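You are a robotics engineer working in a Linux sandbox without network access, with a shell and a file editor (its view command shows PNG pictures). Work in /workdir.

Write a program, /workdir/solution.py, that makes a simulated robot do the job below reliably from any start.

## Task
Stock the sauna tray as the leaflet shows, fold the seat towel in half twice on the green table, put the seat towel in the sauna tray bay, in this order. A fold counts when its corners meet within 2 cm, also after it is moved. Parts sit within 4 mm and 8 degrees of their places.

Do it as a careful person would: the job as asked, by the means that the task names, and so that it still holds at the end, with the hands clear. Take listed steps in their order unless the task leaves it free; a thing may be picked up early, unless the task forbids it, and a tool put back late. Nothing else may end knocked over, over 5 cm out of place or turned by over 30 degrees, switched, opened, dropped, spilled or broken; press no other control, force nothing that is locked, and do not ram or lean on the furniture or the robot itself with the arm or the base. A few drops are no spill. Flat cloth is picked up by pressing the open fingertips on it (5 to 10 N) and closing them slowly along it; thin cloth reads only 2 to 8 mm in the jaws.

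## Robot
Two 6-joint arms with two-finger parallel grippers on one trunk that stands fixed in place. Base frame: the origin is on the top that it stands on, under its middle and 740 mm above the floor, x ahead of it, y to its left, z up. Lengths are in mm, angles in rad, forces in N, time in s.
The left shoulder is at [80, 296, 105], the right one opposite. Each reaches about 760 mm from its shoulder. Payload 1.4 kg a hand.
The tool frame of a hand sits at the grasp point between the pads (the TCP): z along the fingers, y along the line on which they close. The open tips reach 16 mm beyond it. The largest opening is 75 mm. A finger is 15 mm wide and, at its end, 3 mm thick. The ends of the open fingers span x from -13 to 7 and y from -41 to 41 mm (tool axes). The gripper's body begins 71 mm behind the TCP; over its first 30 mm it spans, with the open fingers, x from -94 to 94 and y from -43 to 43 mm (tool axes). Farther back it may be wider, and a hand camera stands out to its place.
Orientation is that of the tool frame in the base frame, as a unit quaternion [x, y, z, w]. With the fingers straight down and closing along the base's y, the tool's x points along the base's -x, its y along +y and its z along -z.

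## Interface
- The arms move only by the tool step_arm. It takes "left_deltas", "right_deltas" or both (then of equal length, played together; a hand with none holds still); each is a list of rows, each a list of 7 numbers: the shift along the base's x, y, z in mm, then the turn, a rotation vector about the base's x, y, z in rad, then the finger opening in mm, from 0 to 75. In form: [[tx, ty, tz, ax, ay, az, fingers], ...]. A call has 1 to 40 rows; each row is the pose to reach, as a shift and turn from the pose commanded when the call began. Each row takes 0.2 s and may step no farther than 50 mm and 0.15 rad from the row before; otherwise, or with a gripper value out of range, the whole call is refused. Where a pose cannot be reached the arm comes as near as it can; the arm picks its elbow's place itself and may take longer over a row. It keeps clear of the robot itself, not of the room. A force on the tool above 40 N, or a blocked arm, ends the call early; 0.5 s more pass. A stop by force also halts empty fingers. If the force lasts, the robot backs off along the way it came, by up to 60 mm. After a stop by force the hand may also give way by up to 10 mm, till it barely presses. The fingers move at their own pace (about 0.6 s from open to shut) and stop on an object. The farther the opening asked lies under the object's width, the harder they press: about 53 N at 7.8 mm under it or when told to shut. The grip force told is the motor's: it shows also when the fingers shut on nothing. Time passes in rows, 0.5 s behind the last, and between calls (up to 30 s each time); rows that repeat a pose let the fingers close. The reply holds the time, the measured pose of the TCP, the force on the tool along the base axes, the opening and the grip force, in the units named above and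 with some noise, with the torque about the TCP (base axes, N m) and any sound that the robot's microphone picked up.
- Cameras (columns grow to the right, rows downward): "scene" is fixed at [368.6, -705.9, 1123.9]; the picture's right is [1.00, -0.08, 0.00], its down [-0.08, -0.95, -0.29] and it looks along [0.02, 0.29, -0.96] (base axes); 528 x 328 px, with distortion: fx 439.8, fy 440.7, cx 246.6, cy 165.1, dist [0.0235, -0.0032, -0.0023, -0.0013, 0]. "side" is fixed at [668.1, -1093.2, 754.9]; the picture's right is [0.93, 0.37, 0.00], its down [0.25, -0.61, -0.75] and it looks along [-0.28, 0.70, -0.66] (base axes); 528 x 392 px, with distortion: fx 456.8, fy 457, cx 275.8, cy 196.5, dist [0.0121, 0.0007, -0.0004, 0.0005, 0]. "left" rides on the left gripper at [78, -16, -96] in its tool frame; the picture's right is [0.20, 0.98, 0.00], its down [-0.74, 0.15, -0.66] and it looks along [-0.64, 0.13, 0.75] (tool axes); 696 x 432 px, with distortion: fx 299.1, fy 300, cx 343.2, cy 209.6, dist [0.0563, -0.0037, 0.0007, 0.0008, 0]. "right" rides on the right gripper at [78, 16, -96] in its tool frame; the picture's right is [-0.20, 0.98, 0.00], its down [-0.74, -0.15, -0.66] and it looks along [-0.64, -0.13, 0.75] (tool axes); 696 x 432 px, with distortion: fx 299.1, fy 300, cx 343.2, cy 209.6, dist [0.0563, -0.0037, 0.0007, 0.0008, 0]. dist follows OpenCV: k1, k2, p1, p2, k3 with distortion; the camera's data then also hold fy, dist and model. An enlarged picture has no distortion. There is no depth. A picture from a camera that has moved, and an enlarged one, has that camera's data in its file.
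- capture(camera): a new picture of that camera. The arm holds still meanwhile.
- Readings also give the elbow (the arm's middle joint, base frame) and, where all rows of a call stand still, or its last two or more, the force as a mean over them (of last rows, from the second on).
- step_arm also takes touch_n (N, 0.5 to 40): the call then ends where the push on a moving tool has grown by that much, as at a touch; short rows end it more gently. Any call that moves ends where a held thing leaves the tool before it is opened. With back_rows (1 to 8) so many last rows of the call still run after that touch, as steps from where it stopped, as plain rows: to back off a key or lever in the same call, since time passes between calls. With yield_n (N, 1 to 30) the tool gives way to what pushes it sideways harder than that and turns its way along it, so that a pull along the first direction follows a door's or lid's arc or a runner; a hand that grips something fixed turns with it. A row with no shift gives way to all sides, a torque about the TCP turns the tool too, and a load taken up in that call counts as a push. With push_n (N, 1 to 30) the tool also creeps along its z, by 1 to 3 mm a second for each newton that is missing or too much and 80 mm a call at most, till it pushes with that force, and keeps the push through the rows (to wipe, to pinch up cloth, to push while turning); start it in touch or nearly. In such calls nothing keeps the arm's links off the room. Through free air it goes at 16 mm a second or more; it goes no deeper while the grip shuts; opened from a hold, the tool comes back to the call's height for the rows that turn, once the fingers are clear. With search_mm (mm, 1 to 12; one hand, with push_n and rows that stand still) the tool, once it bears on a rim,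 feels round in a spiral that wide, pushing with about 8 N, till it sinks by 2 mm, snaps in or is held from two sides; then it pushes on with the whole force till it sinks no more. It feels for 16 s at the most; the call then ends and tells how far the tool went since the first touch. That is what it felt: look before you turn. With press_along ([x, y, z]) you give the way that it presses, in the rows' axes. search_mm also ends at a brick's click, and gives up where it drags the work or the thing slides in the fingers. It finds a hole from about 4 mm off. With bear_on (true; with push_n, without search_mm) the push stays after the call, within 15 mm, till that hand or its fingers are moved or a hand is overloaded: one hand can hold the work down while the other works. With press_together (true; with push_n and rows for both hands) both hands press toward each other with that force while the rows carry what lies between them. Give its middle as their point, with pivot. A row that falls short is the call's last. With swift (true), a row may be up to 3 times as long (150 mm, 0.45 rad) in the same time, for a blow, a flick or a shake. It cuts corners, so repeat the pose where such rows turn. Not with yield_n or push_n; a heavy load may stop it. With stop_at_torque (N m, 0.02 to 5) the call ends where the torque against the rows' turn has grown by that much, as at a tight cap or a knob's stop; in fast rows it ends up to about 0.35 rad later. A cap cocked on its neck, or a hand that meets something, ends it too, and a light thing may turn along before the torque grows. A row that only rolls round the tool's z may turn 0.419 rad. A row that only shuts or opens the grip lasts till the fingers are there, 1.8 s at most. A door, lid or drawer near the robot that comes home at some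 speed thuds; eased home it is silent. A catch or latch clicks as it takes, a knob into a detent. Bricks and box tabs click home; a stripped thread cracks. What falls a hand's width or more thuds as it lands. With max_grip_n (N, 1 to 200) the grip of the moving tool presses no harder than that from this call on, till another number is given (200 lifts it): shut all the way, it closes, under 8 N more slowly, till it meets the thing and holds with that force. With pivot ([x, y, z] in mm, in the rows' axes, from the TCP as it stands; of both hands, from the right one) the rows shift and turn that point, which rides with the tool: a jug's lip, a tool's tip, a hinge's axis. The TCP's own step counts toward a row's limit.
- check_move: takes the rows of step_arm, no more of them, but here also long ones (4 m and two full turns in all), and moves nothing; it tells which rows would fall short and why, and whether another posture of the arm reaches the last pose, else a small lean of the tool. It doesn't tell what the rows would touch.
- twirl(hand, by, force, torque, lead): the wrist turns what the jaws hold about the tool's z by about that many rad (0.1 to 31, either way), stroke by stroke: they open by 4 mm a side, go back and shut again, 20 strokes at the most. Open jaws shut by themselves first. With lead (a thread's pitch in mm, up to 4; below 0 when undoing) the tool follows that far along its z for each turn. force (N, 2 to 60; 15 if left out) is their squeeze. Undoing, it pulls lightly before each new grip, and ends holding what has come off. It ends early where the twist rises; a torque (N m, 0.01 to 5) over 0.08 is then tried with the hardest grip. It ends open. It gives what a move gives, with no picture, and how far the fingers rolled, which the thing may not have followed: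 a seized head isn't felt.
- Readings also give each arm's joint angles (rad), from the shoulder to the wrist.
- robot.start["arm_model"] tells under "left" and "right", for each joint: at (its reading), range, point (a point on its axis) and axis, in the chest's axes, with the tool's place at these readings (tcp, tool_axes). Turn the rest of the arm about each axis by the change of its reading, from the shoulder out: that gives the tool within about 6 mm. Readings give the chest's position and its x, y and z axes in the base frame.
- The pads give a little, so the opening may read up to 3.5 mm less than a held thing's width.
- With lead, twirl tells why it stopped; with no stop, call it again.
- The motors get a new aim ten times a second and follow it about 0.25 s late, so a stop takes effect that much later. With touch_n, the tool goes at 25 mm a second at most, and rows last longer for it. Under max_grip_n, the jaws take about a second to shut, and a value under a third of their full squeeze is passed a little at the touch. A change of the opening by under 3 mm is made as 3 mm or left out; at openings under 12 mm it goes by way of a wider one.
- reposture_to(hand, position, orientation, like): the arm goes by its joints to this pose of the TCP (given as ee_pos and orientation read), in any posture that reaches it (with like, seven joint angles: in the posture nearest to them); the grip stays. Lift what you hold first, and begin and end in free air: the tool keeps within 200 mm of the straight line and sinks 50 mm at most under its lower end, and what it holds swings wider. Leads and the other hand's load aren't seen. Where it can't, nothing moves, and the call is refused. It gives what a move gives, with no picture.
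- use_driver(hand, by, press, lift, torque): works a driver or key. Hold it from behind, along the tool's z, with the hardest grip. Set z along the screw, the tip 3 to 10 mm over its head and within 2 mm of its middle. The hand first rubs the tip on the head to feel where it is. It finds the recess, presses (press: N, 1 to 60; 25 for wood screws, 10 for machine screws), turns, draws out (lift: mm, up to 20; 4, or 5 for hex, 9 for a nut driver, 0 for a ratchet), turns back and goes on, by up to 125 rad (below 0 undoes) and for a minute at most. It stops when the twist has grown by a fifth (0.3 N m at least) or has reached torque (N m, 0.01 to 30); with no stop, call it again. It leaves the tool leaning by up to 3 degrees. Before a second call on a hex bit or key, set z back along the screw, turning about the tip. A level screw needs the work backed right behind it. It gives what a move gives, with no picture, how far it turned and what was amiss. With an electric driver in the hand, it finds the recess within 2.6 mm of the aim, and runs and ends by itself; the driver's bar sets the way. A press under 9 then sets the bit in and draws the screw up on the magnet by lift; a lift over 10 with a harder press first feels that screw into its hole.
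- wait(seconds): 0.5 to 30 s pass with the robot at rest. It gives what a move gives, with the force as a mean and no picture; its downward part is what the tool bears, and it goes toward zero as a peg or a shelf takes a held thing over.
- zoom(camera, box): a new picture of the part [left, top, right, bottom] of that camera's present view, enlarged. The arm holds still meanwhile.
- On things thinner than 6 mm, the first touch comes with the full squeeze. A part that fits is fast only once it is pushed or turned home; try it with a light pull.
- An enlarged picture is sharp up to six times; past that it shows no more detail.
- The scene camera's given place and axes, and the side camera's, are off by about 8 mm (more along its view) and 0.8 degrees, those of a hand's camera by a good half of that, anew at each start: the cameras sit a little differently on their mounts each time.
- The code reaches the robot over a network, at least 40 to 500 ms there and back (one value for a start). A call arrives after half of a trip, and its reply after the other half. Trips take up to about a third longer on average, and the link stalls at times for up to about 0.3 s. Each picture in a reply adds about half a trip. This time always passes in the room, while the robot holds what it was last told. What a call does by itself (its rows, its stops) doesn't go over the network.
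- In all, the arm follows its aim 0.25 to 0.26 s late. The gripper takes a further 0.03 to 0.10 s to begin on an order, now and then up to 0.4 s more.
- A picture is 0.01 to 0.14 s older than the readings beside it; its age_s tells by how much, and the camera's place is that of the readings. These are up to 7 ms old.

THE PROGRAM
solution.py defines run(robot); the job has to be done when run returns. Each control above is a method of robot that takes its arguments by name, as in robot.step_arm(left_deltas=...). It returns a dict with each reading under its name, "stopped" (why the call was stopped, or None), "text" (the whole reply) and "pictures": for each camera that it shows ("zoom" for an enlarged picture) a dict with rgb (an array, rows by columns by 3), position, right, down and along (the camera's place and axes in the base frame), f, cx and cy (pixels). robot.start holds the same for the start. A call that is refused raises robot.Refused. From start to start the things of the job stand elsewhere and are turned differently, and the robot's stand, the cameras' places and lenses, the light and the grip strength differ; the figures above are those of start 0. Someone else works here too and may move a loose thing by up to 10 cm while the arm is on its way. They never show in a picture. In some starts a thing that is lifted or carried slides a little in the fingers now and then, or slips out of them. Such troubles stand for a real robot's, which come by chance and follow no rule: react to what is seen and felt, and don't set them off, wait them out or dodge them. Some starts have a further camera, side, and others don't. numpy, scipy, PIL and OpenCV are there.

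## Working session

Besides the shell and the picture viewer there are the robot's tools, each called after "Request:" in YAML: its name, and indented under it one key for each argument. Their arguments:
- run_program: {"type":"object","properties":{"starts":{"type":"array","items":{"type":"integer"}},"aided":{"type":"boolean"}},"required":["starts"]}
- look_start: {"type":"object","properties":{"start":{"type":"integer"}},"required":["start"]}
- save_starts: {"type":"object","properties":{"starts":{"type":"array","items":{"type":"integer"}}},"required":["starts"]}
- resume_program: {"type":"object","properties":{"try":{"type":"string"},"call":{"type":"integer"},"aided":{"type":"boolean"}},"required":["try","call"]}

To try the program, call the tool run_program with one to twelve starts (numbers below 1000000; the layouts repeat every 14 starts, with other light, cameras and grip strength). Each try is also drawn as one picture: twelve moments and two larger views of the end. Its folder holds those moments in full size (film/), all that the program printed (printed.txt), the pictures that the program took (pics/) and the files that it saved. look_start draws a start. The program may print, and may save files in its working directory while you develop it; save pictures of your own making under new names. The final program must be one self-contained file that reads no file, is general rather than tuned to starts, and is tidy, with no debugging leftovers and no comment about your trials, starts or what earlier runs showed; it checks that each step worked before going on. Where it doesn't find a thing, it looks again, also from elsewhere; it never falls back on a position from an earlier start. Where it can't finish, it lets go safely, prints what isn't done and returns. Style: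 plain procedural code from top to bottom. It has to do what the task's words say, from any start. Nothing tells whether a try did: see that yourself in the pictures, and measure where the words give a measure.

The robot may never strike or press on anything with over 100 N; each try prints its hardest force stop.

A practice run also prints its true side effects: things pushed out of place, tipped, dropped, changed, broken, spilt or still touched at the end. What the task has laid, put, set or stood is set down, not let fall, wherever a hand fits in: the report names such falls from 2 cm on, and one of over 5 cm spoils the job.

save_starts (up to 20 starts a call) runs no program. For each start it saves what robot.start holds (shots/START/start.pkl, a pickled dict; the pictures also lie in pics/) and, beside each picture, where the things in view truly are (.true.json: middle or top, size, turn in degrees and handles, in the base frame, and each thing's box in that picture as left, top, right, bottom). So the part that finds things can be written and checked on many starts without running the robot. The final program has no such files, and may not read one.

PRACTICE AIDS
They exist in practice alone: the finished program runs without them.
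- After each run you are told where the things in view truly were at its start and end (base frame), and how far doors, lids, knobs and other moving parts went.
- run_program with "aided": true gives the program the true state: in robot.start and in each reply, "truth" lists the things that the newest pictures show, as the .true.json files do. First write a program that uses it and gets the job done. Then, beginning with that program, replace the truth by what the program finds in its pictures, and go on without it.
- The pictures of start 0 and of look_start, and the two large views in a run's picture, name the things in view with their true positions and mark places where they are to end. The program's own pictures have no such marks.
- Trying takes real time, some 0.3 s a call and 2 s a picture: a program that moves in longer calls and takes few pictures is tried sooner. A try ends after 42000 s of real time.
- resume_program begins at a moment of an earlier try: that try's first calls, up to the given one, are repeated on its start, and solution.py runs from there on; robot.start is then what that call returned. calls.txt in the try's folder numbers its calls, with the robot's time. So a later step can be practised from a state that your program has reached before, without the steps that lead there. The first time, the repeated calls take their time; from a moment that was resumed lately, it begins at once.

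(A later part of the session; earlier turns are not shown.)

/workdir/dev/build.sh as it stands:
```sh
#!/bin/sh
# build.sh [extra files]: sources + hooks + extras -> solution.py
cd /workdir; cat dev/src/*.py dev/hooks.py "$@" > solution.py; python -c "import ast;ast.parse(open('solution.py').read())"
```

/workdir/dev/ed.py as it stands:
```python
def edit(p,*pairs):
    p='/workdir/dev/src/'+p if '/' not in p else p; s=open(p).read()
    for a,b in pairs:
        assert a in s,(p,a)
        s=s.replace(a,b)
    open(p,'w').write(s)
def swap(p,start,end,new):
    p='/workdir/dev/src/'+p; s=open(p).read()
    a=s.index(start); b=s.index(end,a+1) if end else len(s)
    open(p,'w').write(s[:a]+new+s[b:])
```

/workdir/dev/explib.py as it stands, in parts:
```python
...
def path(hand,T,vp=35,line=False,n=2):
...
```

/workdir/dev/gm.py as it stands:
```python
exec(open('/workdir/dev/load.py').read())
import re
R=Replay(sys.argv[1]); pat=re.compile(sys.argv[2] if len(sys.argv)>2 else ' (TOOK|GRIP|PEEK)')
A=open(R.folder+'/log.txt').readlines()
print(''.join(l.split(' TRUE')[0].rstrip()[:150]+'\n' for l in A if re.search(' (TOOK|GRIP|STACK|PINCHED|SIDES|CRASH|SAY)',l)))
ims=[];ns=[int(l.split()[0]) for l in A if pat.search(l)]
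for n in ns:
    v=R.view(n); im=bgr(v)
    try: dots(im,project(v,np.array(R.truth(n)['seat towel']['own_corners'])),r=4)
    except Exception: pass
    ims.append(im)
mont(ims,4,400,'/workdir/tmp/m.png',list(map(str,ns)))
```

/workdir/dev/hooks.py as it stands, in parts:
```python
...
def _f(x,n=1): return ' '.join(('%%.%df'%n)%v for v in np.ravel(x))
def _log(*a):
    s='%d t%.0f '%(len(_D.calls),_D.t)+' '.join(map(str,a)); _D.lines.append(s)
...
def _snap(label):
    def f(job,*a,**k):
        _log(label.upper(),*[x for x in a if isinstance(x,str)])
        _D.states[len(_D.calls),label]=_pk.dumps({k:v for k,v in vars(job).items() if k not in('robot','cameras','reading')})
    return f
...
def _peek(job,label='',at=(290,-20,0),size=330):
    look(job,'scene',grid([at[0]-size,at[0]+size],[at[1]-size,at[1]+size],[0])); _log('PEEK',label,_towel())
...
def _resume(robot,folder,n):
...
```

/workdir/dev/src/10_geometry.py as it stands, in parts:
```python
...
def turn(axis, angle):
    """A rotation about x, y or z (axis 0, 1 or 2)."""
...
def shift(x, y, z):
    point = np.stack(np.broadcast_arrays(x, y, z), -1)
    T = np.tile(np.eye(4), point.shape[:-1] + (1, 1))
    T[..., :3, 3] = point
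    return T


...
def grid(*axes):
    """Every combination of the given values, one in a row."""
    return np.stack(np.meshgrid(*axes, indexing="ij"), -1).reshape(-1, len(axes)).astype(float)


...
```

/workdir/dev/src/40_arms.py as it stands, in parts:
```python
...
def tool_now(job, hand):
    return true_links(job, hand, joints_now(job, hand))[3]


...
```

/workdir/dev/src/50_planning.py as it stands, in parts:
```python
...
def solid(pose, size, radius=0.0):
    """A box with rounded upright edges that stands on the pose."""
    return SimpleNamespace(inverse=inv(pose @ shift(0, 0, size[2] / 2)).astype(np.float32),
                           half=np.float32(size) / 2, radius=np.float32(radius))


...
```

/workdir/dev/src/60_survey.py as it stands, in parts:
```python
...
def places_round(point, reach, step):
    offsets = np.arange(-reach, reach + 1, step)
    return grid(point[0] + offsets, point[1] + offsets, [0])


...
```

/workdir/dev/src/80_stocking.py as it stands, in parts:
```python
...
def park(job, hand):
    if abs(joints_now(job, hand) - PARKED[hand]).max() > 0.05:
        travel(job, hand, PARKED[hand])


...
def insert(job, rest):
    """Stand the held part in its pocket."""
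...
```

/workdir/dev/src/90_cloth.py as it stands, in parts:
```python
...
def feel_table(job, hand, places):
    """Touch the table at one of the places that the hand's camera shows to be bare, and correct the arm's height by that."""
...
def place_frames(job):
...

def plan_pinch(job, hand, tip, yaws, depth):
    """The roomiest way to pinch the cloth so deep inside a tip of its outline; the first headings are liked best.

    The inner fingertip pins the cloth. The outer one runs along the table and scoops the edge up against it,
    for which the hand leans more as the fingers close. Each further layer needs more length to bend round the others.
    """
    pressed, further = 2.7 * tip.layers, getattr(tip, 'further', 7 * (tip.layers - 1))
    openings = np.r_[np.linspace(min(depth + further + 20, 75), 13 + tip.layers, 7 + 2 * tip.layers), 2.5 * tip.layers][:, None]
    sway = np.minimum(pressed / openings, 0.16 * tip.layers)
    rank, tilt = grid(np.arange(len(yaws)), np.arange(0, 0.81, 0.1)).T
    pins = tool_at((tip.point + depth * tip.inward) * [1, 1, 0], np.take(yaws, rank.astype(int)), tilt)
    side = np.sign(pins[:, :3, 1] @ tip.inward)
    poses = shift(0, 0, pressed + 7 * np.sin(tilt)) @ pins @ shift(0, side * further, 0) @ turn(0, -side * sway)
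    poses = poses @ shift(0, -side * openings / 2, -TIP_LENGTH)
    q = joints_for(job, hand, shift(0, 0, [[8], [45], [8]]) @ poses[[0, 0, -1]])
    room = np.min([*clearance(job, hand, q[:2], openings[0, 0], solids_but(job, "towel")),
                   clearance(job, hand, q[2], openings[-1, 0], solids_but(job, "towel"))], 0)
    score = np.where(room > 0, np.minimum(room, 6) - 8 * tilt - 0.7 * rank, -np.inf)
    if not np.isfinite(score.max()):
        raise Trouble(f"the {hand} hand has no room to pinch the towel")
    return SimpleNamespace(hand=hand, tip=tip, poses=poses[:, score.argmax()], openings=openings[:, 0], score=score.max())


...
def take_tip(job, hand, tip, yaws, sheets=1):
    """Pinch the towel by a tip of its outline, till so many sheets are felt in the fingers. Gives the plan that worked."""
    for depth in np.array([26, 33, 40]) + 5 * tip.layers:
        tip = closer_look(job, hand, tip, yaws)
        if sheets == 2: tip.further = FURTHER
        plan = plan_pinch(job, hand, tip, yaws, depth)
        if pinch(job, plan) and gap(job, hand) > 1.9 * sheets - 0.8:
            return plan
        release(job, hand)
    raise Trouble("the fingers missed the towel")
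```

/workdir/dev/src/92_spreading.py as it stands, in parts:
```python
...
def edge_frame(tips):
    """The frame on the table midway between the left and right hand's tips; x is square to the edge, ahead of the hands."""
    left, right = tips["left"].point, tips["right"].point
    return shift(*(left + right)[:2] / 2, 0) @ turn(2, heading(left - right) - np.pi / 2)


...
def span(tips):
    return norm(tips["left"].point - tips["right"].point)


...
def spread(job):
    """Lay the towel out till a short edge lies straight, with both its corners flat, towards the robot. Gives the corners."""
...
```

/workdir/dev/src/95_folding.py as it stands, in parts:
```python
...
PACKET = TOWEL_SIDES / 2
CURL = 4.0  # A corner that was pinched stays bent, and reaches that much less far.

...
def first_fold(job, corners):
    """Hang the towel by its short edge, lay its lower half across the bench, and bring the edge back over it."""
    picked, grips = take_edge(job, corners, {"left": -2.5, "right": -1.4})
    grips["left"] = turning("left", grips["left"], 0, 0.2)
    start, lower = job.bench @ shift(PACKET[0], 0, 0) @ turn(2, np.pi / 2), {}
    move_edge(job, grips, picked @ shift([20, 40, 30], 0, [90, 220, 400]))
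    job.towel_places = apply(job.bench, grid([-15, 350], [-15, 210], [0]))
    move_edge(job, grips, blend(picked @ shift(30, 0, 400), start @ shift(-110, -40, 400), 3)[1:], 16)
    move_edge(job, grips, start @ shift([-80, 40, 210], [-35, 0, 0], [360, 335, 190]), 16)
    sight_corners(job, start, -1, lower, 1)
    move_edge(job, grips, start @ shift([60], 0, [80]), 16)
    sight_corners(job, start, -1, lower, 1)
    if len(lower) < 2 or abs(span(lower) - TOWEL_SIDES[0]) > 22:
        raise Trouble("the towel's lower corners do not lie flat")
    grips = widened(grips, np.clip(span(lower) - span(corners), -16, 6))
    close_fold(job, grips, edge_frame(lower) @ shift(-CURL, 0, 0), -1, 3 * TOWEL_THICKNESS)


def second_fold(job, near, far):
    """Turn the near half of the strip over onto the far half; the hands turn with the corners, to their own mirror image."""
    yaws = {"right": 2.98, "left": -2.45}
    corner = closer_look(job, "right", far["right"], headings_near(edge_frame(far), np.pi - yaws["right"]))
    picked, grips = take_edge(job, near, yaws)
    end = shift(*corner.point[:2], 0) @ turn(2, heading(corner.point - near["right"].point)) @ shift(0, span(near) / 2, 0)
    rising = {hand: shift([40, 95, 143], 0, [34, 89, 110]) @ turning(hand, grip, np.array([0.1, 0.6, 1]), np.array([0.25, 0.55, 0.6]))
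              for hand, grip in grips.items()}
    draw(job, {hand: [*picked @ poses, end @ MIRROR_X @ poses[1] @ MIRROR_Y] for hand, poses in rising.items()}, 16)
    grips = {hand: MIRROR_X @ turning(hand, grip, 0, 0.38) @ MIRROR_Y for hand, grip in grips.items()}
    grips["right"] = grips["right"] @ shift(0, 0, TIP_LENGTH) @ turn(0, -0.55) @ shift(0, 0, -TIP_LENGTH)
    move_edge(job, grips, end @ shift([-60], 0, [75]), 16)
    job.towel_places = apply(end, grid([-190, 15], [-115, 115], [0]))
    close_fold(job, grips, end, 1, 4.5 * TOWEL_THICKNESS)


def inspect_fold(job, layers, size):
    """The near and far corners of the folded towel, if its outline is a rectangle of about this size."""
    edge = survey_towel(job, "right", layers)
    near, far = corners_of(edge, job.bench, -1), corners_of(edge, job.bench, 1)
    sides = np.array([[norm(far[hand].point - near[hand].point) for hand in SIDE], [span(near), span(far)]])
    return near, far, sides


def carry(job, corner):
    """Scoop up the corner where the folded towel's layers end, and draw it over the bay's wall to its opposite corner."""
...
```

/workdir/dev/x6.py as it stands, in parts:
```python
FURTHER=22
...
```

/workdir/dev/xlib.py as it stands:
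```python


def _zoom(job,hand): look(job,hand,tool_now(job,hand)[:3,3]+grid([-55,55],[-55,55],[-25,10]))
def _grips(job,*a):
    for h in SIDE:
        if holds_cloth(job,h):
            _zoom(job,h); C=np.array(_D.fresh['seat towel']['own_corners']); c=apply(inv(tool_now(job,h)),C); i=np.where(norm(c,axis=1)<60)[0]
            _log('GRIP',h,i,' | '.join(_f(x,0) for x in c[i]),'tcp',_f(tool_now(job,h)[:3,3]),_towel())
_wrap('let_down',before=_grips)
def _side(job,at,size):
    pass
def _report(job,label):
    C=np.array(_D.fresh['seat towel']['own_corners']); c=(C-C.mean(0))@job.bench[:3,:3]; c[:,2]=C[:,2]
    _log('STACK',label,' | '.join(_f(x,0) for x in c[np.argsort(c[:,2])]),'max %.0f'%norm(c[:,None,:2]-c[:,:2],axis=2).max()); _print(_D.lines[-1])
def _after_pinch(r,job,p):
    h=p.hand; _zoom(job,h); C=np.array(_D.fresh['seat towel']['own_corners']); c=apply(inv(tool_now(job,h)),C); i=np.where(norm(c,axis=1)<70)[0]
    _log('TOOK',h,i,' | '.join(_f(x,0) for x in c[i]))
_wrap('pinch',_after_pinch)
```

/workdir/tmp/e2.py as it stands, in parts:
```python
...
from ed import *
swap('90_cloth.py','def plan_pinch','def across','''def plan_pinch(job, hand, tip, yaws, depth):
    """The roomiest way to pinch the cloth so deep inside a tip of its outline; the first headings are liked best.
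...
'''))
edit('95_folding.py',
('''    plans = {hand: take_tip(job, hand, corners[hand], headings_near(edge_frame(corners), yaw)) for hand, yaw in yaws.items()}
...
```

View /workdir/tmp/m.png

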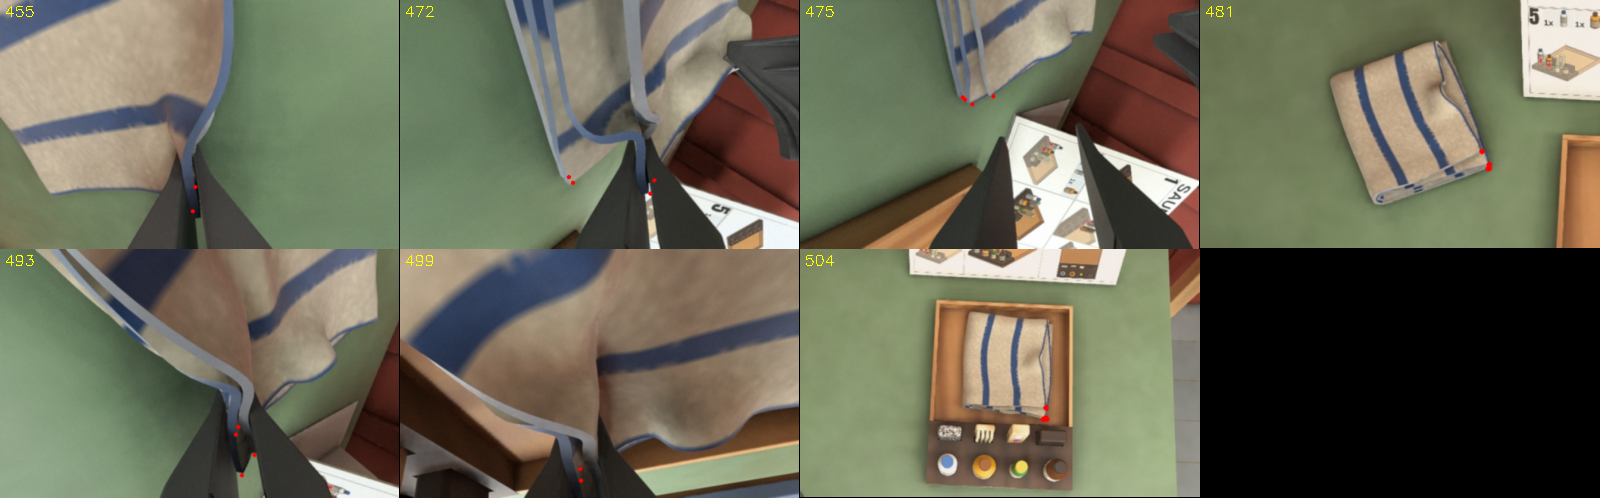

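```bash
cd /workdir
python - <<'E'
import sys; sys.path.insert(0,'/workdir/dev')
from ed import *
edit('90_cloth.py',("    pressed, further = 2.7 * tip.layers, getattr(tip, 'further', 7 * (tip.layers - 1))\n","    pressed = 2.7 * tip.layers\n"),
 ("        if sheets == 2: tip.further = FURTHER\n",""),("def plan_pinch(job, hand, tip, yaws, depth):","def plan_pinch(job, hand, tip, yaws, depth, further=0):"),
 ("Each further layer needs more length to bend round the others.","The pin may lie further along the closing line."),
 ("plan_pinch(job, hand, tip, yaws, depth)\n","plan_pinch(job, hand, tip, yaws, depth, 21 * (sheets > 1))\n"))
edit('95_folding.py',("CURL = 4.0  # A corner that was pinched stays bent, and reaches that much less far.",
 "# Where two layers are pinched and turned over, the lower one falls this much short; the first fold leaves it longer.\nSHORTFALL = 13.0"),
 ("edge_frame(lower) @ shift(-CURL, 0, 0)","edge_frame(lower) @ shift(SHORTFALL / 2, 0, 0) @ turn(2, -0.8 * SHORTFALL / span(lower))"),
 ("@ shift(0, span(near) / 2, 0)","@ shift(0, span(near) / 2 - SHORTFALL, 0)"))
E
cat > dev/x3.py <<'E'
def _chain(job):
    corners=spread(job)
    first_fold(job,corners)
    near,far,sides=inspect_fold(job,2,0); _log('SIDES',_f(sides)); _report(job,'fold1')
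    _snap('fold1done')(job)
    second_fold(job,near,far)
    _zoom(job,'right'); _log('PEEK')
    near,far,sides=inspect_fold(job,4,0); _log('SIDES',_f(sides)); _report(job,'fold2')
    _peek(job,at=(390,-100,0),size=130)
    _snap('fold2done')(job)
    carry(job,far['right'])
    park(job,'right')
    _peek(job,at=(540,-460,0),size=180); job.bench=job.tray; _report(job,'bay')
    _snap('end')(job)
def _main(robot):
    job=_resume(robot,'035_start2',370); job.towel=None
    place_frames(job); job.towel_places=grid([180,480],[-260,100],[0])
    job.towel=solid(shift(330,-100,0)@turn(2,0.3),(260,340,20),20)
    feel_table(job,'left',places_round((200,70),120,20)); _log('LEFT',_f(job.arms['left'].errors[6:9]),_f(tool_now(job,'left')[:3,3])); job.towel=None
    _chain(job)
E
sed -i '/^_wrap(.move_edge/d' dev/x3.py; sh dev/build.sh dev/xlib.py dev/x3.py
```

```text
(no output)
```

Request:
resume_program:
  try: "045_start2"
  call: 413
  aided: true

```text
start 2: the program ran to its end; ended at 1015 s after 125 calls; force stops 0; side effects: none; picture: runs/058_start2/film.png
truly, at the start (base frame, mm): tar shampoo bottle middle [453.0, -198.0, 57.0], turned -25.0 degrees; lotion bottle middle [154.0, -330.0, 52.0], turned 131.0 degrees; birch scent bottle middle [250.0, -316.0, 49.0], turned -47.0 degrees; sauna honey bottle middle [179.0, -428.0, 40.0], turned -138.0 degrees; tar soap bar middle [300.0, -375.0, 35.0], turned 103.0 degrees; sauna sand timer middle [482.0, -267.0, 9.0], turned -44.0 degrees; nail brush middle [354.0, -253.0, 43.0], turned -136.0 degrees; pumice stone middle [242.0, -461.0, 38.0], turned 78.0 degrees; seat towel middle [217.0, -139.0, 21.0], its own corners [[182.0, -137.0, 3.0], [99.0, -172.0, 3.0], [236.0, -263.0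, 3.0], [270.0, 8.0, 3.0]], 29% lying open; green table top [375.0, -191.0, 0.0], turned -45.0 degrees; sauna tray bay top [541.0, -463.0, 5.0], turned -45.0 degrees; sauna tray middle [502.0, -502.0, 15.0], turned -45.0 degrees
truly, at the end (base frame, mm): tar shampoo bottle middle [466.0, -675.0, 63.0], turned -69.0 degrees; lotion bottle middle [330.0, -537.0, 58.0], turned 11.0 degrees; birch scent bottle middle [420.0, -629.0, 55.0], turned 147.0 degrees; sauna honey bottle middle [378.0, -584.0, 46.0], turned 117.0 degrees; tar soap bar middle [504.0, -628.0, 41.0], turned 135.0 degrees; sauna sand timer middle [458.0, -583.0, 71.0], turned -45.0 degrees; nail brush middle [418.0, -540.0, 49.0], turned -45.0 degrees; pumice stone middle [372.0, -497.0, 44.0], turned 134.0 degrees; seat towel middle [548.0, -470.0, 18.0], its own corners [[527.0, -587.0, 28.0], [545.0, -594.0, 9.0], [538.0, -591.0, 14.0], [531.0, -595.0, 15.0]], 26% lying open; green table top [375.0, -191.0, 0.0], turned -45.0 degrees; sauna tray bay top [541.0, -463.0, 5.0], turned -45.0 degrees
435 t880 STACK fold1 -166 -20 4 | 167 14 4 | 163 18 9 | -164 -11 17 max 335
473 t967 STACK fold2 3 2 3 | -0 5 8 | 2 -5 11 | -5 -1 21 max 10
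495 t1014 STACK bay 8 5 9 | 1 2 14 | -1 -5 15 | -9 -3 28 max 19
495 t1014 END cpu 5 8
```

```bash
cd /workdir && python dev/gm.py 058_start2 ' (TOOK r|GRIP r|PEEK)'
```

```text
399 t804 PINCHED left 4.1 1.0 3.7 0.7 yaw -124 lean 9
400 t804 TOOK left [3] 8 -1 2
409 t821 PINCHED right 2.4 -4.0 2.6 -2.1 yaw -61 lean 9
410 t821 TOOK right [2] -15 0 2
424 t851 GRIP left [0 3] -3 -30 24 | 6 2 5 tcp 159.3 -118.3 32.6
425 t851 GRIP right [1 2] -16 -27 24 | -14 1 0 tcp 440.9 -220.4 34.3
435 t880 SIDES 326.7 321.2 196.6 191.5
435 t880 STACK fold1 -166 -20 4 | 167 14 4 | 163 18 9 | -164 -11 17 max 335
447 t908 PINCHED right 6.5 4.8 0.3 -0.3 yaw -209 lean 18
448 t908 TOOK right [0 3] -21 2 -10 | -15 -1 -20
456 t924 PINCHED left 4.3 2.5 -2.0 -0.6 yaw -156 lean 22
457 t924 TOOK left []
464 t947 GRIP left []  tcp 480.0 -83.8 41.0
465 t947 GRIP right [0 1 2 3] -27 5 -12 | -18 -45 14 | -18 -38 13 | -11 4 -23 tcp 423.2 -219.2 38.3
473 t967 SIDES 159.0 159.1 196.9 203.2
473 t967 STACK fold2 3 2 3 | -0 5 8 | 2 -5 11 | -5 -1 21 max 10
483 t987 PINCHED right 13.5 1.7 3.3 -4.2 yaw -22 lean 37
484 t987 TOOK right [0 1 2 3] -33 5 -36 | -38 -17 5 | -41 -8 -2 | -42 -7 -7
490 t1003 GRIP right [0 1 2 3] -33 4 -33 | -36 -16 21 | -38 -12 9 | -41 -7 -4 tcp 535.4 -527.2 39.9
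495 t1014 STACK bay 8 5 9 | 1 2 14 | -1 -5 15 | -9 -3 28 max 19
```

View /workdir/tmp/m.png

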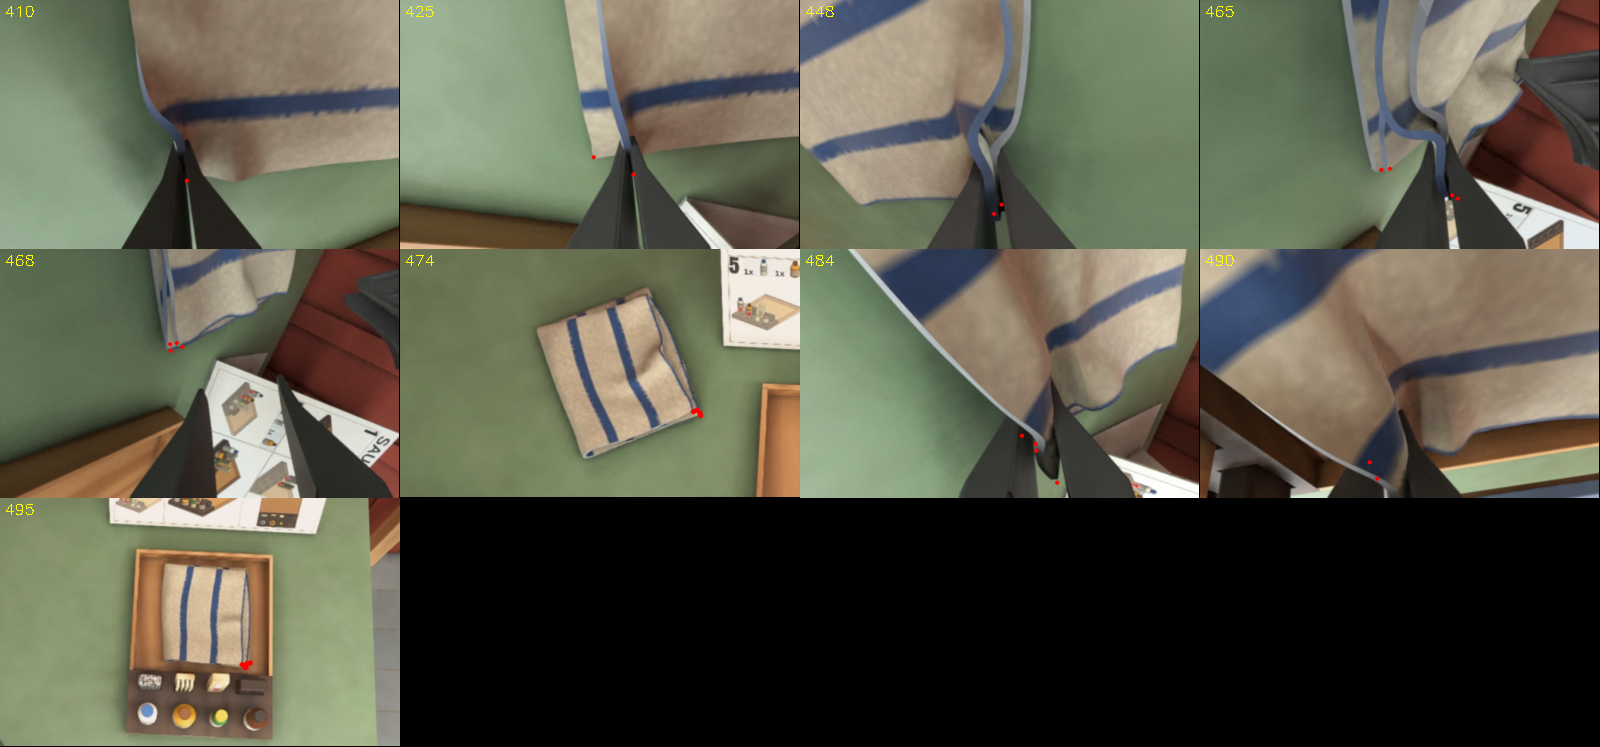

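```bash
cd /workdir
cat dev/src/60_survey.py
```

```text
# ---------------------------------------------------------------- finding things

PARKED = {"right": np.array([-2.3, -0.2, 1.4, 1.0, 1.57, 0.0]), "left": np.array([0.75, -0.85, 1.8, 1.3, 1.57, 0.0])}
HEADINGS = np.arange(24) * np.pi / 12


def level(pose):
    """The pose set upright on the table."""
    return shift(pose[0, 3], pose[1, 3], 0) @ turn(2, heading(pose[:3, 0]))


def middle_of(thing, pose):
    return apply(pose, np.array([[0, 0, thing.size[2] / 2]]))[..., 0, :]


def around(thing, pose, margin):
    """The corners of a box that encloses the thing with a margin."""
    return apply(pose, grid([-1, 1], [-1, 1], [-1, 1]) * (thing.size / 2 + margin) + [0, 0, thing.size[2] / 2])


def resting_doubt(thing, pose, sideways, yaw):
    return doubt_about(pose, shift(*middle_of(thing, pose)), (sideways, sideways, 0.8), (0.006, 0.006, yaw))


def distinct(thing, poses, scores, spacing, count):
    """The best few of the poses that differ from one another by the spacing or more."""
    poses, chosen = poses[np.argsort(-scores)], []
    while len(poses) and len(chosen) < count:
        chosen.append(poses[0])
        poses = poses[norm(around(thing, poses, 0) - around(thing, poses[0], 0), axis=2).max(1) > spacing]
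    return chosen


def merit(found):
    return found.colour + found.share


def hide_parts(job, view, behind=None):
    """Mask the known parts, or only those that stand nearer to the camera than the given pose."""
    covered = SimpleNamespace(**vars(view))
    covered.hidden = view.hidden.copy()
    for name, pose in job.poses.items():
        if behind is None or norm((pose - view.pose)[:2, 3]) < norm((behind - view.pose)[:2, 3]) - 1:
            for piece in PARTS[name].pieces:
                hide(covered, apply(pose, piece))
    return covered


def find_tray(job):
    """The tray's pose as the scene camera sees it."""
    view = look(job, "scene")
    centre = unproject(view, cv2.minMaxLoc(cv2.GaussianBlur(likeness(view, "tray"), (0, 0), 20))[3], 0)
    x, y, yaw = grid(np.arange(-75, 76, 15), np.arange(-75, 76, 15), HEADINGS).T
    poses = shift(centre[0] + x, centre[1] + y, 0) @ turn(2, yaw)
    pose = poses[colour_scores(view, TRAY, poses, 3).argmax()]
    view = hide_parts(job, look(job, "scene", around(TRAY, pose, 40)))
    found = locate(view, TRAY, pose, doubt_about(pose, view.pose, 6, 0.012) + resting_doubt(TRAY, pose, 12, 0.08))
    if found.share < 0.55:
        raise Trouble("the tray is not to be seen")
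    return found.pose


def note_room(job, view):
    """Add what the view shows of the table's top and of the wall at its edge."""
    green = cv2.morphologyEx(np.uint8((likeness(view, "table") > 0.6) & (view.hidden == 0)), cv2.MORPH_OPEN, np.ones((7, 7)))
    wall = cv2.morphologyEx(np.uint8(likeness(view, "wall") > 0.7) & np.uint8(view.colour[..., 0] > 0.68), cv2.MORPH_OPEN, np.ones((3, 3)))
    pixels = np.argwhere(green - cv2.erode(green, None))[:, ::-1]
    points = unproject(view, pixels, 0)[:, :2]
    close = (norm(points, axis=1) < 1300) & (norm(points - view.pose[:2, 3], axis=1) < 2.5 * view.pose[2, 3])
    walled = cv2.dilate(wall, np.ones((15, 15)))[pixels[:, 1], pixels[:, 0]] > 0
    job.table = cv2.convexHull(np.vstack([job.table, points[close]]).astype(np.float32))[:, 0]
    job.wall_foot = np.vstack([job.wall_foot, points[close & walled & (norm(points, axis=1) < 850)]])
    if len(job.wall_foot) > 30:
        foot = np.unique(np.round(job.wall_foot / 5), axis=0) * 5
        a, b = foot[np.random.default_rng(0).integers(len(foot), size=(2, 200))]
        across = unit(b - a + 0.1)[:, ::-1] * [1, -1]
        near = abs(foot @ across.T - (a * across).sum(1)) < 10
        dx, dy, x, y = cv2.fitLine(np.float32(foot[near[:, near.sum(0).argmax()]]), cv2.DIST_L2, 0, 0.01, 0.01)[:, 0]
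        along = np.array([dx, dy]) * np.sign(dx * y - dy * x)
        job.fixtures["wall"] = solid(shift(x, y, -100) @ turn(2, heading(along)) @ shift(0, 200, 0), (4000, 400, 2000))


def on_table(job, points):
    """How far inside the table's known top the points lie."""
    outward = unit(np.roll(job.table, -1, 0) - job.table)[:, ::-1] * [1, -1]
    return ((job.table * outward).sum(1) - points[..., :2] @ outward.T).min(-1)


def find_leaflet(job, view):
    x, y, yaw = grid(np.arange(-200, 1100, 30), np.arange(-900, 900, 30), HEADINGS).T
    poses = shift(x, y, 0) @ turn(2, yaw) @ turn(0, LEAFLET_LEAN)
    white = sample(cv2.blur(likeness(view, "paper"), (25, 25)), project(view, middle_of(LEAFLET, poses))[:, None])[:, 0]
    facing = (unit(poses[:, :2, 3] - job.tray[:2, 3]) * unit(poses[:, :2, 1])).sum(1)
    poses = poses[(white > 0.3) & (on_table(job, poses[:, :2, 3]) > 0) & (facing > 0.3)]
    found = max((locate(view, LEAFLET, pose, resting_doubt(LEAFLET, pose, 15, 0.1))
                 for pose in distinct(LEAFLET, poses, colour_scores(view, LEAFLET, poses, 2), 60, 4)), key=merit, default=None)
    if not found or found.colour < 0.3:
        raise Trouble("the leaflet is not to be seen")
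    job.leaflet = found.pose
    job.fixtures["leaflet"] = solid(found.pose @ shift(0, 40, -30), LEAFLET.size + [0, 80, 30])


def stances(part):
    """The ways in which a part can stand or lie with its middle over the origin."""
    lying = [turn(0, np.pi / 2) @ turn(2, k * np.pi / 2) for k in range(1 if part.round else 4 // len(part.turns))]
    poses = [turn(2, HEADINGS[:24 // len(part.turns)])]
    for T in lying:
        poses.append(shift(0, 0, abs(T[2, :3]) @ part.size / 2) @ turn(2, HEADINGS) @ T @ shift(0, 0, -part.size[2] / 2))
    return np.vstack(poses)


def candidates(job, view, name, places):
    """Likely poses of a part at some of these places, and their scores."""
    part = PARTS[name]
    places = np.c_[places[:, :2], ground(job, places)]
    others = [part_solid(other, pose) for other, pose in job.poses.items() if other != name] + list(job.fixtures.values())
    places = places[distance(np.c_[places + [0, 0, 9], np.zeros(len(places))][:, None], others) > 8]
    alike = np.max([likeness(view, list(COLOURS)[int(i)]) for i in set(part.skin[:, 7])], 0) * (1 - view.hidden)
    poses = (shift(*places.T)[:, None] @ stances(part)).reshape(-1, 4, 4)
    poses = poses[sample(cv2.blur(alike, (3, 3)), project(view, middle_of(part, poses))[:, None])[:, 0] > 0.4]
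    poses = poses[np.argsort(-colour_scores(view, part, poses, 8))[:1200]]
    return poses, colour_scores(view, part, poses) + 0.05 * (poses[:, 2, 2] > 0.5)


def places_round(point, reach, step):
    offsets = np.arange(-reach, reach + 1, step)
    return grid(point[0] + offsets, point[1] + offsets, [0])


def find_near(job, view, name, point, reach):
    """The best sighting of a part within reach of a point, or None."""
    part = PARTS[name]
    poses, scores = candidates(job, view, name, places_round(point, reach, 4 if reach < 30 else 8))
    sightings = [locate(view, part, pose, resting_doubt(part, pose, 3, 0.12)) for pose in distinct(part, poses, scores, 12, 4)]
    return max(sightings, key=merit, default=None)


def find_parts(job, camera):
    """Look all over the table for the parts whose places are not known; a doubtful sighting is kept as a hint."""
    places = places_round((400, -200), 650, 8)
    places = places[(on_table(job, places) > 0) & (norm(places - arm_foot("right"), axis=1) < 720)]
    whole = hide_parts(job, look(job, camera))
    places = places[norm(places - whole.pose[:3, 3], axis=1) < 2.2 * whole.pose[2, 3]]
    pixels = project(whole, places + [0, 0, 20])
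    busy = sample(likeness(whole, "table") + whole.hidden, pixels[:, None], 1)[:, 0] < 0.3
    busy &= distance(np.c_[places + [0, 0, 20], np.zeros(len(places))][:, None], list(job.fixtures.values())) > 0
    tile_size = whole.size / (4.5 if camera == "scene" else 2)
    tiles, views = np.floor(pixels / tile_size), []
    for tile in np.unique(tiles[busy], axis=0):
        if (tiles[busy] == tile).all(1).sum() > 3:
            view = look(job, camera, unproject(whole, (tile + grid([-0.3, 1.3], [-0.3, 1.3])) * tile_size, 20))
            hide(view, around(LEAFLET, job.leaflet, 5))
            views.append((view, places[(tiles == tile).all(1)]))
    for name in reversed(PARTS):
        if name in job.poses or not views:
            continue
        part, best, best_score = PARTS[name], None, 0
        poses, scores = map(np.concatenate, zip(*[candidates(job, view, name, spots) for view, spots in views]))
        for pose in distinct(part, poses, scores, 1.2 * part.size[2], 7):
            close = hide_parts(job, look(job, camera, around(part, pose, 30)), pose)
            found = find_near(job, close, name, middle_of(part, pose), 16)
            score = merit(found) - 0.12 * (ground(job, middle_of(part, found.pose)) > 0) if found else 0
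            if score > best_score:
                best, best_score = found.pose, score
            if best_score > 1.18:
                break
        if best_score > 1.0:
            job.poses[name] = best
        elif best_score > 0.7 and camera == "scene":
            job.hints.append(middle_of(part, best))


def towel_mask(job, view):
    """The pixels of the towel, the patch of beige and blue on the table that has the most blue in it; and those where it could be hidden."""
    view = hide_parts(job, view)
    hide(view, around(TRAY, job.tray, 3))
    for thing in (job.fixtures["leaflet"], job.fixtures["trunk"]):
        hide(view, apply(inv(thing.inverse), grid([-1, 1], [-1, 1], [-1, 1]) * (thing.half + [10, 5, 5])))
    red, blue, light = cv2.split(view.colour)
    ground = unproject(view, np.dstack(np.meshgrid(*map(np.arange, view.size)))[::4, ::4], 0)
    inside = cv2.resize(np.float32(on_table(job, ground)), view.hidden.shape[::-1]) > 0
    shade, usable = np.minimum(light, 0), inside & (view.hidden == 0)
    green = (red + blue < 0.26 - 0.08 * shade) & (red < 0.12 - 0.08 * shade) & (view.rgb[..., 0] < 240)
    cloth = ~green & (light > np.where(abs(blue - red - 0.12) < 0.14, -0.55, -0.95)) & usable
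    size = 2 * int(1.5 * view.scale) + 3
    count, labels = cv2.connectedComponents(cv2.morphologyEx(np.uint8(cloth), cv2.MORPH_OPEN, np.ones((size, size))))
    stripes = np.bincount(labels.ravel(), (np.clip(blue - red - 0.1, 0, 0.3) * (labels > 0)).ravel(), count)
    if stripes.max() < 30 * view.scale ** 2:
        raise Trouble("the towel is not to be seen")
    disc = cv2.getStructuringElement(cv2.MORPH_ELLIPSE, (2 * int(13 * view.scale) + 1,) * 2)
    patch = cv2.morphologyEx(np.uint8(labels == stripes.argmax()), cv2.MORPH_CLOSE, disc)
    outlines = cv2.findContours(patch, cv2.RETR_EXTERNAL, cv2.CHAIN_APPROX_NONE)[0]
    return cv2.fillPoly(np.zeros_like(view.hidden), outlines, 1), np.uint8(~usable)


def see_towel(job, camera):
    """An enlarged view of the towel, and its pixels in it."""
    view = look(job, camera)
    points = unproject(view, np.argwhere(towel_mask(job, view)[0])[:, ::-1], 0)
    view = look(job, camera, grid(*zip(points.min(0) - [70, 70, 0], points.max(0) + [70, 70, 0])))
    return view, towel_mask(job, view)[0]


def note_towel(job):
    """Note the heap of the towel as a thing to keep clear of."""
    view, mask = see_towel(job, "scene")
    points = unproject(view, np.argwhere(mask)[:, ::-1], 20)
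    (x, y), size, degrees = cv2.minAreaRect(np.float32(points[:, :2]))
    job.towel = solid(shift(x, y, 0) @ turn(2, np.radians(degrees)), (size[0] - 15, size[1] - 15, 50), min(size) / 2 - 8)


def fit_arm(job, hand, sightings, tray_spread):
    """Fit the arm's errors, and the tray's place within its spread, to the hand camera's sightings of the tray."""
    q, seen, weights = (np.array(column) for column in zip(*sightings))
    arm, spread = job.arms[hand], np.r_[ERROR_SPREAD, tray_spread]

    def misfit(x):
        arm.errors, (dx, dy, yaw) = np.split(x * spread, [15])
        tray = job.tray @ shift(dx, dy, 0) @ turn(2, yaw)
        off = (weights @ to_vector(inv(tray) @ true_links(job, hand, q)[3] @ mount(job, hand) @ seen)[..., None])[..., 0]
        return np.r_[(off / (1 + (off ** 2).sum(1, keepdims=True) / 20) ** 0.25).ravel(), x]

    result = least_squares(misfit, np.zeros(18))
    good = norm(misfit(result.x)[:-18].reshape(-1, 6), axis=1) < 4.5
    dx, dy, yaw = result.x[15:] * tray_spread
    return job.tray @ shift(dx, dy, 0) @ turn(2, yaw), good.sum()


def tour(job, hand, postures, count):
    """Stop in turn at so many of the postures, as unlike each other as can be."""
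    chosen = [nearest(postures, joints_now(job, hand))]
    while len(chosen) < count:
        chosen.append(postures[norm(postures[:, None] - chosen, axis=2).min(1).argmax()])
    while chosen:
        travel(job, hand, chosen.pop(norm(chosen - joints_now(job, hand), axis=1).argmin()), 75)
        yield joints_now(job, hand)


def calibrate(job):
    """Learn where the right hand truly is by looking at the tray from many sides. Gives the tray's pose that fits best."""
    sightings, tray, good = [], job.tray, 0
    for q in tour(job, "right", viewpoints(job, "right", apply(job.tray, np.array([[0, -50, 30]]))[0], 280, 420), 9):
        view = hide_parts(job, look(job, "right", around(TRAY, tray, 60)))
        found = locate(view, TRAY, tray, doubt_about(tray, view.pose, *((12, 0.055) if good < 4 else (6, 0.015))))
        if found.share > 0.55:
            doubt = 4 * inv(found.information + 1e-6 * np.eye(6)) + doubt_about(tray, view.pose, 0.7, 0.002)
            sightings.append((q, inv(view.pose) @ found.pose, inv(np.linalg.cholesky(doubt))))
            tray, good = fit_arm(job, "right", sightings, np.array([15, 15, 0.015]))
    if good < 6:
        raise Trouble("the right camera's views of the tray do not agree")
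    return tray


def landmarks(view):
    """The rays, in the camera's frame, of the picture's distinctive points, and what each looks like."""
    free = 1 - cv2.dilate(view.hidden, np.ones((25, 25)))
    keys, looks = cv2.SIFT_create(contrastThreshold=0.015).detectAndCompute(np.uint8(view.rgb.mean(2)), free)
    if len(keys) < 2:
        return np.zeros((2, 3)), np.zeros((2, 128))
    flat = (np.array([key.pt for key in keys]) - view.lens[:2, 2]) / view.lens.diagonal()[:2]
    return unit(np.c_[flat, np.ones(len(flat))]), np.sqrt(looks / looks.sum(1, keepdims=True))


def match_arms(job, shots):
    """Fit the left arm's errors so that rays to the same landmark meet. A shot is a hand, its joints and landmarks."""
    pairs = []
    for i, j in zip(*np.triu_indices(len(shots), 1)):
        (rays, looks), (other_rays, other_looks) = shots[i][2], shots[j][2]
        unlike = 2 - 2 * looks @ other_looks.T
        best, (first, second) = unlike.argmin(1), np.sort(unlike, 1)[:, :2].T
        sure = (first < 0.6 * second) & (unlike.argmin(0)[best] == np.arange(len(best)))
        pairs.append(np.c_[np.tile([i, j], (len(best), 1)), rays, other_rays[best]][sure])
    pairs, right = np.vstack(pairs), job.arms["right"].errors
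    which, rays = pairs[:, :2].astype(int), pairs[:, 2:].reshape(-1, 2, 3, 1)

    def misses(x):
        job.arms["left"].errors, job.arms["right"].errors = x[:15] * ERROR_SPREAD, right + 0.15 * x[15:] * ERROR_SPREAD
        cameras = np.array([true_links(job, hand, q)[3] @ mount(job, hand) for hand, q, _ in shots])[which]
        turned = (cameras[..., :3, :3] @ rays)[..., 0]
        normals = np.cross(unit(np.diff(cameras[..., :3, 3], axis=1)), turned)
        return (normals[:, 0] * turned[:, 1]).sum(1) / np.sqrt((normals ** 2).sum((1, 2)) + 1e-3)

    def misfit(x, scale):
        off = misses(x) / scale
        return np.r_[np.sign(off) * np.sqrt(np.log1p(off ** 2) / 2), x]

    x = np.zeros(30)
    for scale in (0.05, 0.015, 0.004):
        x = least_squares(misfit, x, args=(scale,), max_nfev=15).x
    across = np.array([hand for hand, *_ in shots])[which]
    agreeing = (abs(misses(x)) < 0.006)[across[:, 0] != across[:, 1]]
    return agreeing.sum() > max(80, 0.4 * len(agreeing))


def calibrate_left(job, point):
    """Learn where the left hand truly is from what both cameras see round a point."""
    shots = []
    for reach in (380, 450):
        for hand, count in (("right", 4), ("left", 7)):
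            for q in tour(job, hand, viewpoints(job, hand, point, reach - 100, reach + 100, point[None]), count):
                shots.append((hand, q, landmarks(look(job, hand))))
            park(job, hand)
        if match_arms(job, shots):
            return
    raise Trouble("the two hand cameras do not agree")


def shift_world(job, change):
    """Correct all that the scene camera has found by the same small move."""
    job.tray, job.leaflet, job.scene_pose = change @ [job.tray, job.leaflet, job.scene_pose]
    job.poses = {name: change @ pose for name, pose in job.poses.items()}
    job.table, job.wall_foot = (points @ change[:2, :2].T + change[:2, 3] for points in (job.table, job.wall_foot))
    for name, thing in dict(job.fixtures, towel=job.towel).items():
        if name not in ("trunk", "mast"):
            thing.inverse = np.float32(thing.inverse @ inv(change))


def survey(job):
    """Find tray, room and parts with the scene camera; the tray then serves to correct that camera's pose."""
    seen = find_tray(job)
    job.tray = level(seen)
    job.scene_pose = job.tray @ inv(seen) @ job.scene_pose
    job.table, job.wall_foot = np.zeros((0, 2)), np.zeros((0, 2))
    view = look(job, "scene")
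    note_room(job, view)
    find_leaflet(job, view)
    find_parts(job, "scene")
    note_towel(job)


def begin(robot):
    job = SimpleNamespace(robot=robot, reading=robot.start, arms={}, cameras={}, poses={}, fixtures={},
                          stocked=[], barred=[], hints=[], load=None, towel=None, rng=np.random.default_rng(0))
    for camera in ("scene", *SIDE):
        job.cameras[camera] = make_view(robot.capture(camera=camera)["pictures"][camera])
    job.scene_pose = job.cameras["scene"].pose
    for hand in SIDE:
        given = inv(links(hand, joints_now(job, hand))[3]) @ job.cameras[hand].pose
        job.arms[hand] = SimpleNamespace(errors=np.zeros(15), mount=given, opening=75.0)
    job.fixtures.update(trunk=solid(np.eye(4), (110, 110, 110), 55), mast=solid(np.eye(4), (60, 60, 2000), 30))
    return job


def rise(job, hand):
    """Lift the hand straight out of the things on the table, tipping it forward to reach that high."""
    tool = tool_now(job, hand)
    outward = turn(2, heading(tool[:3, 3] - arm_foot(hand)))
    lifted = outward @ turn(1, -0.9) @ inv(outward) @ tool
    lifted[:3, 3] = tool[:3, 3] + [0, 0, 150]
    follow(job, {hand: straight(job, hand, lifted)})
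```

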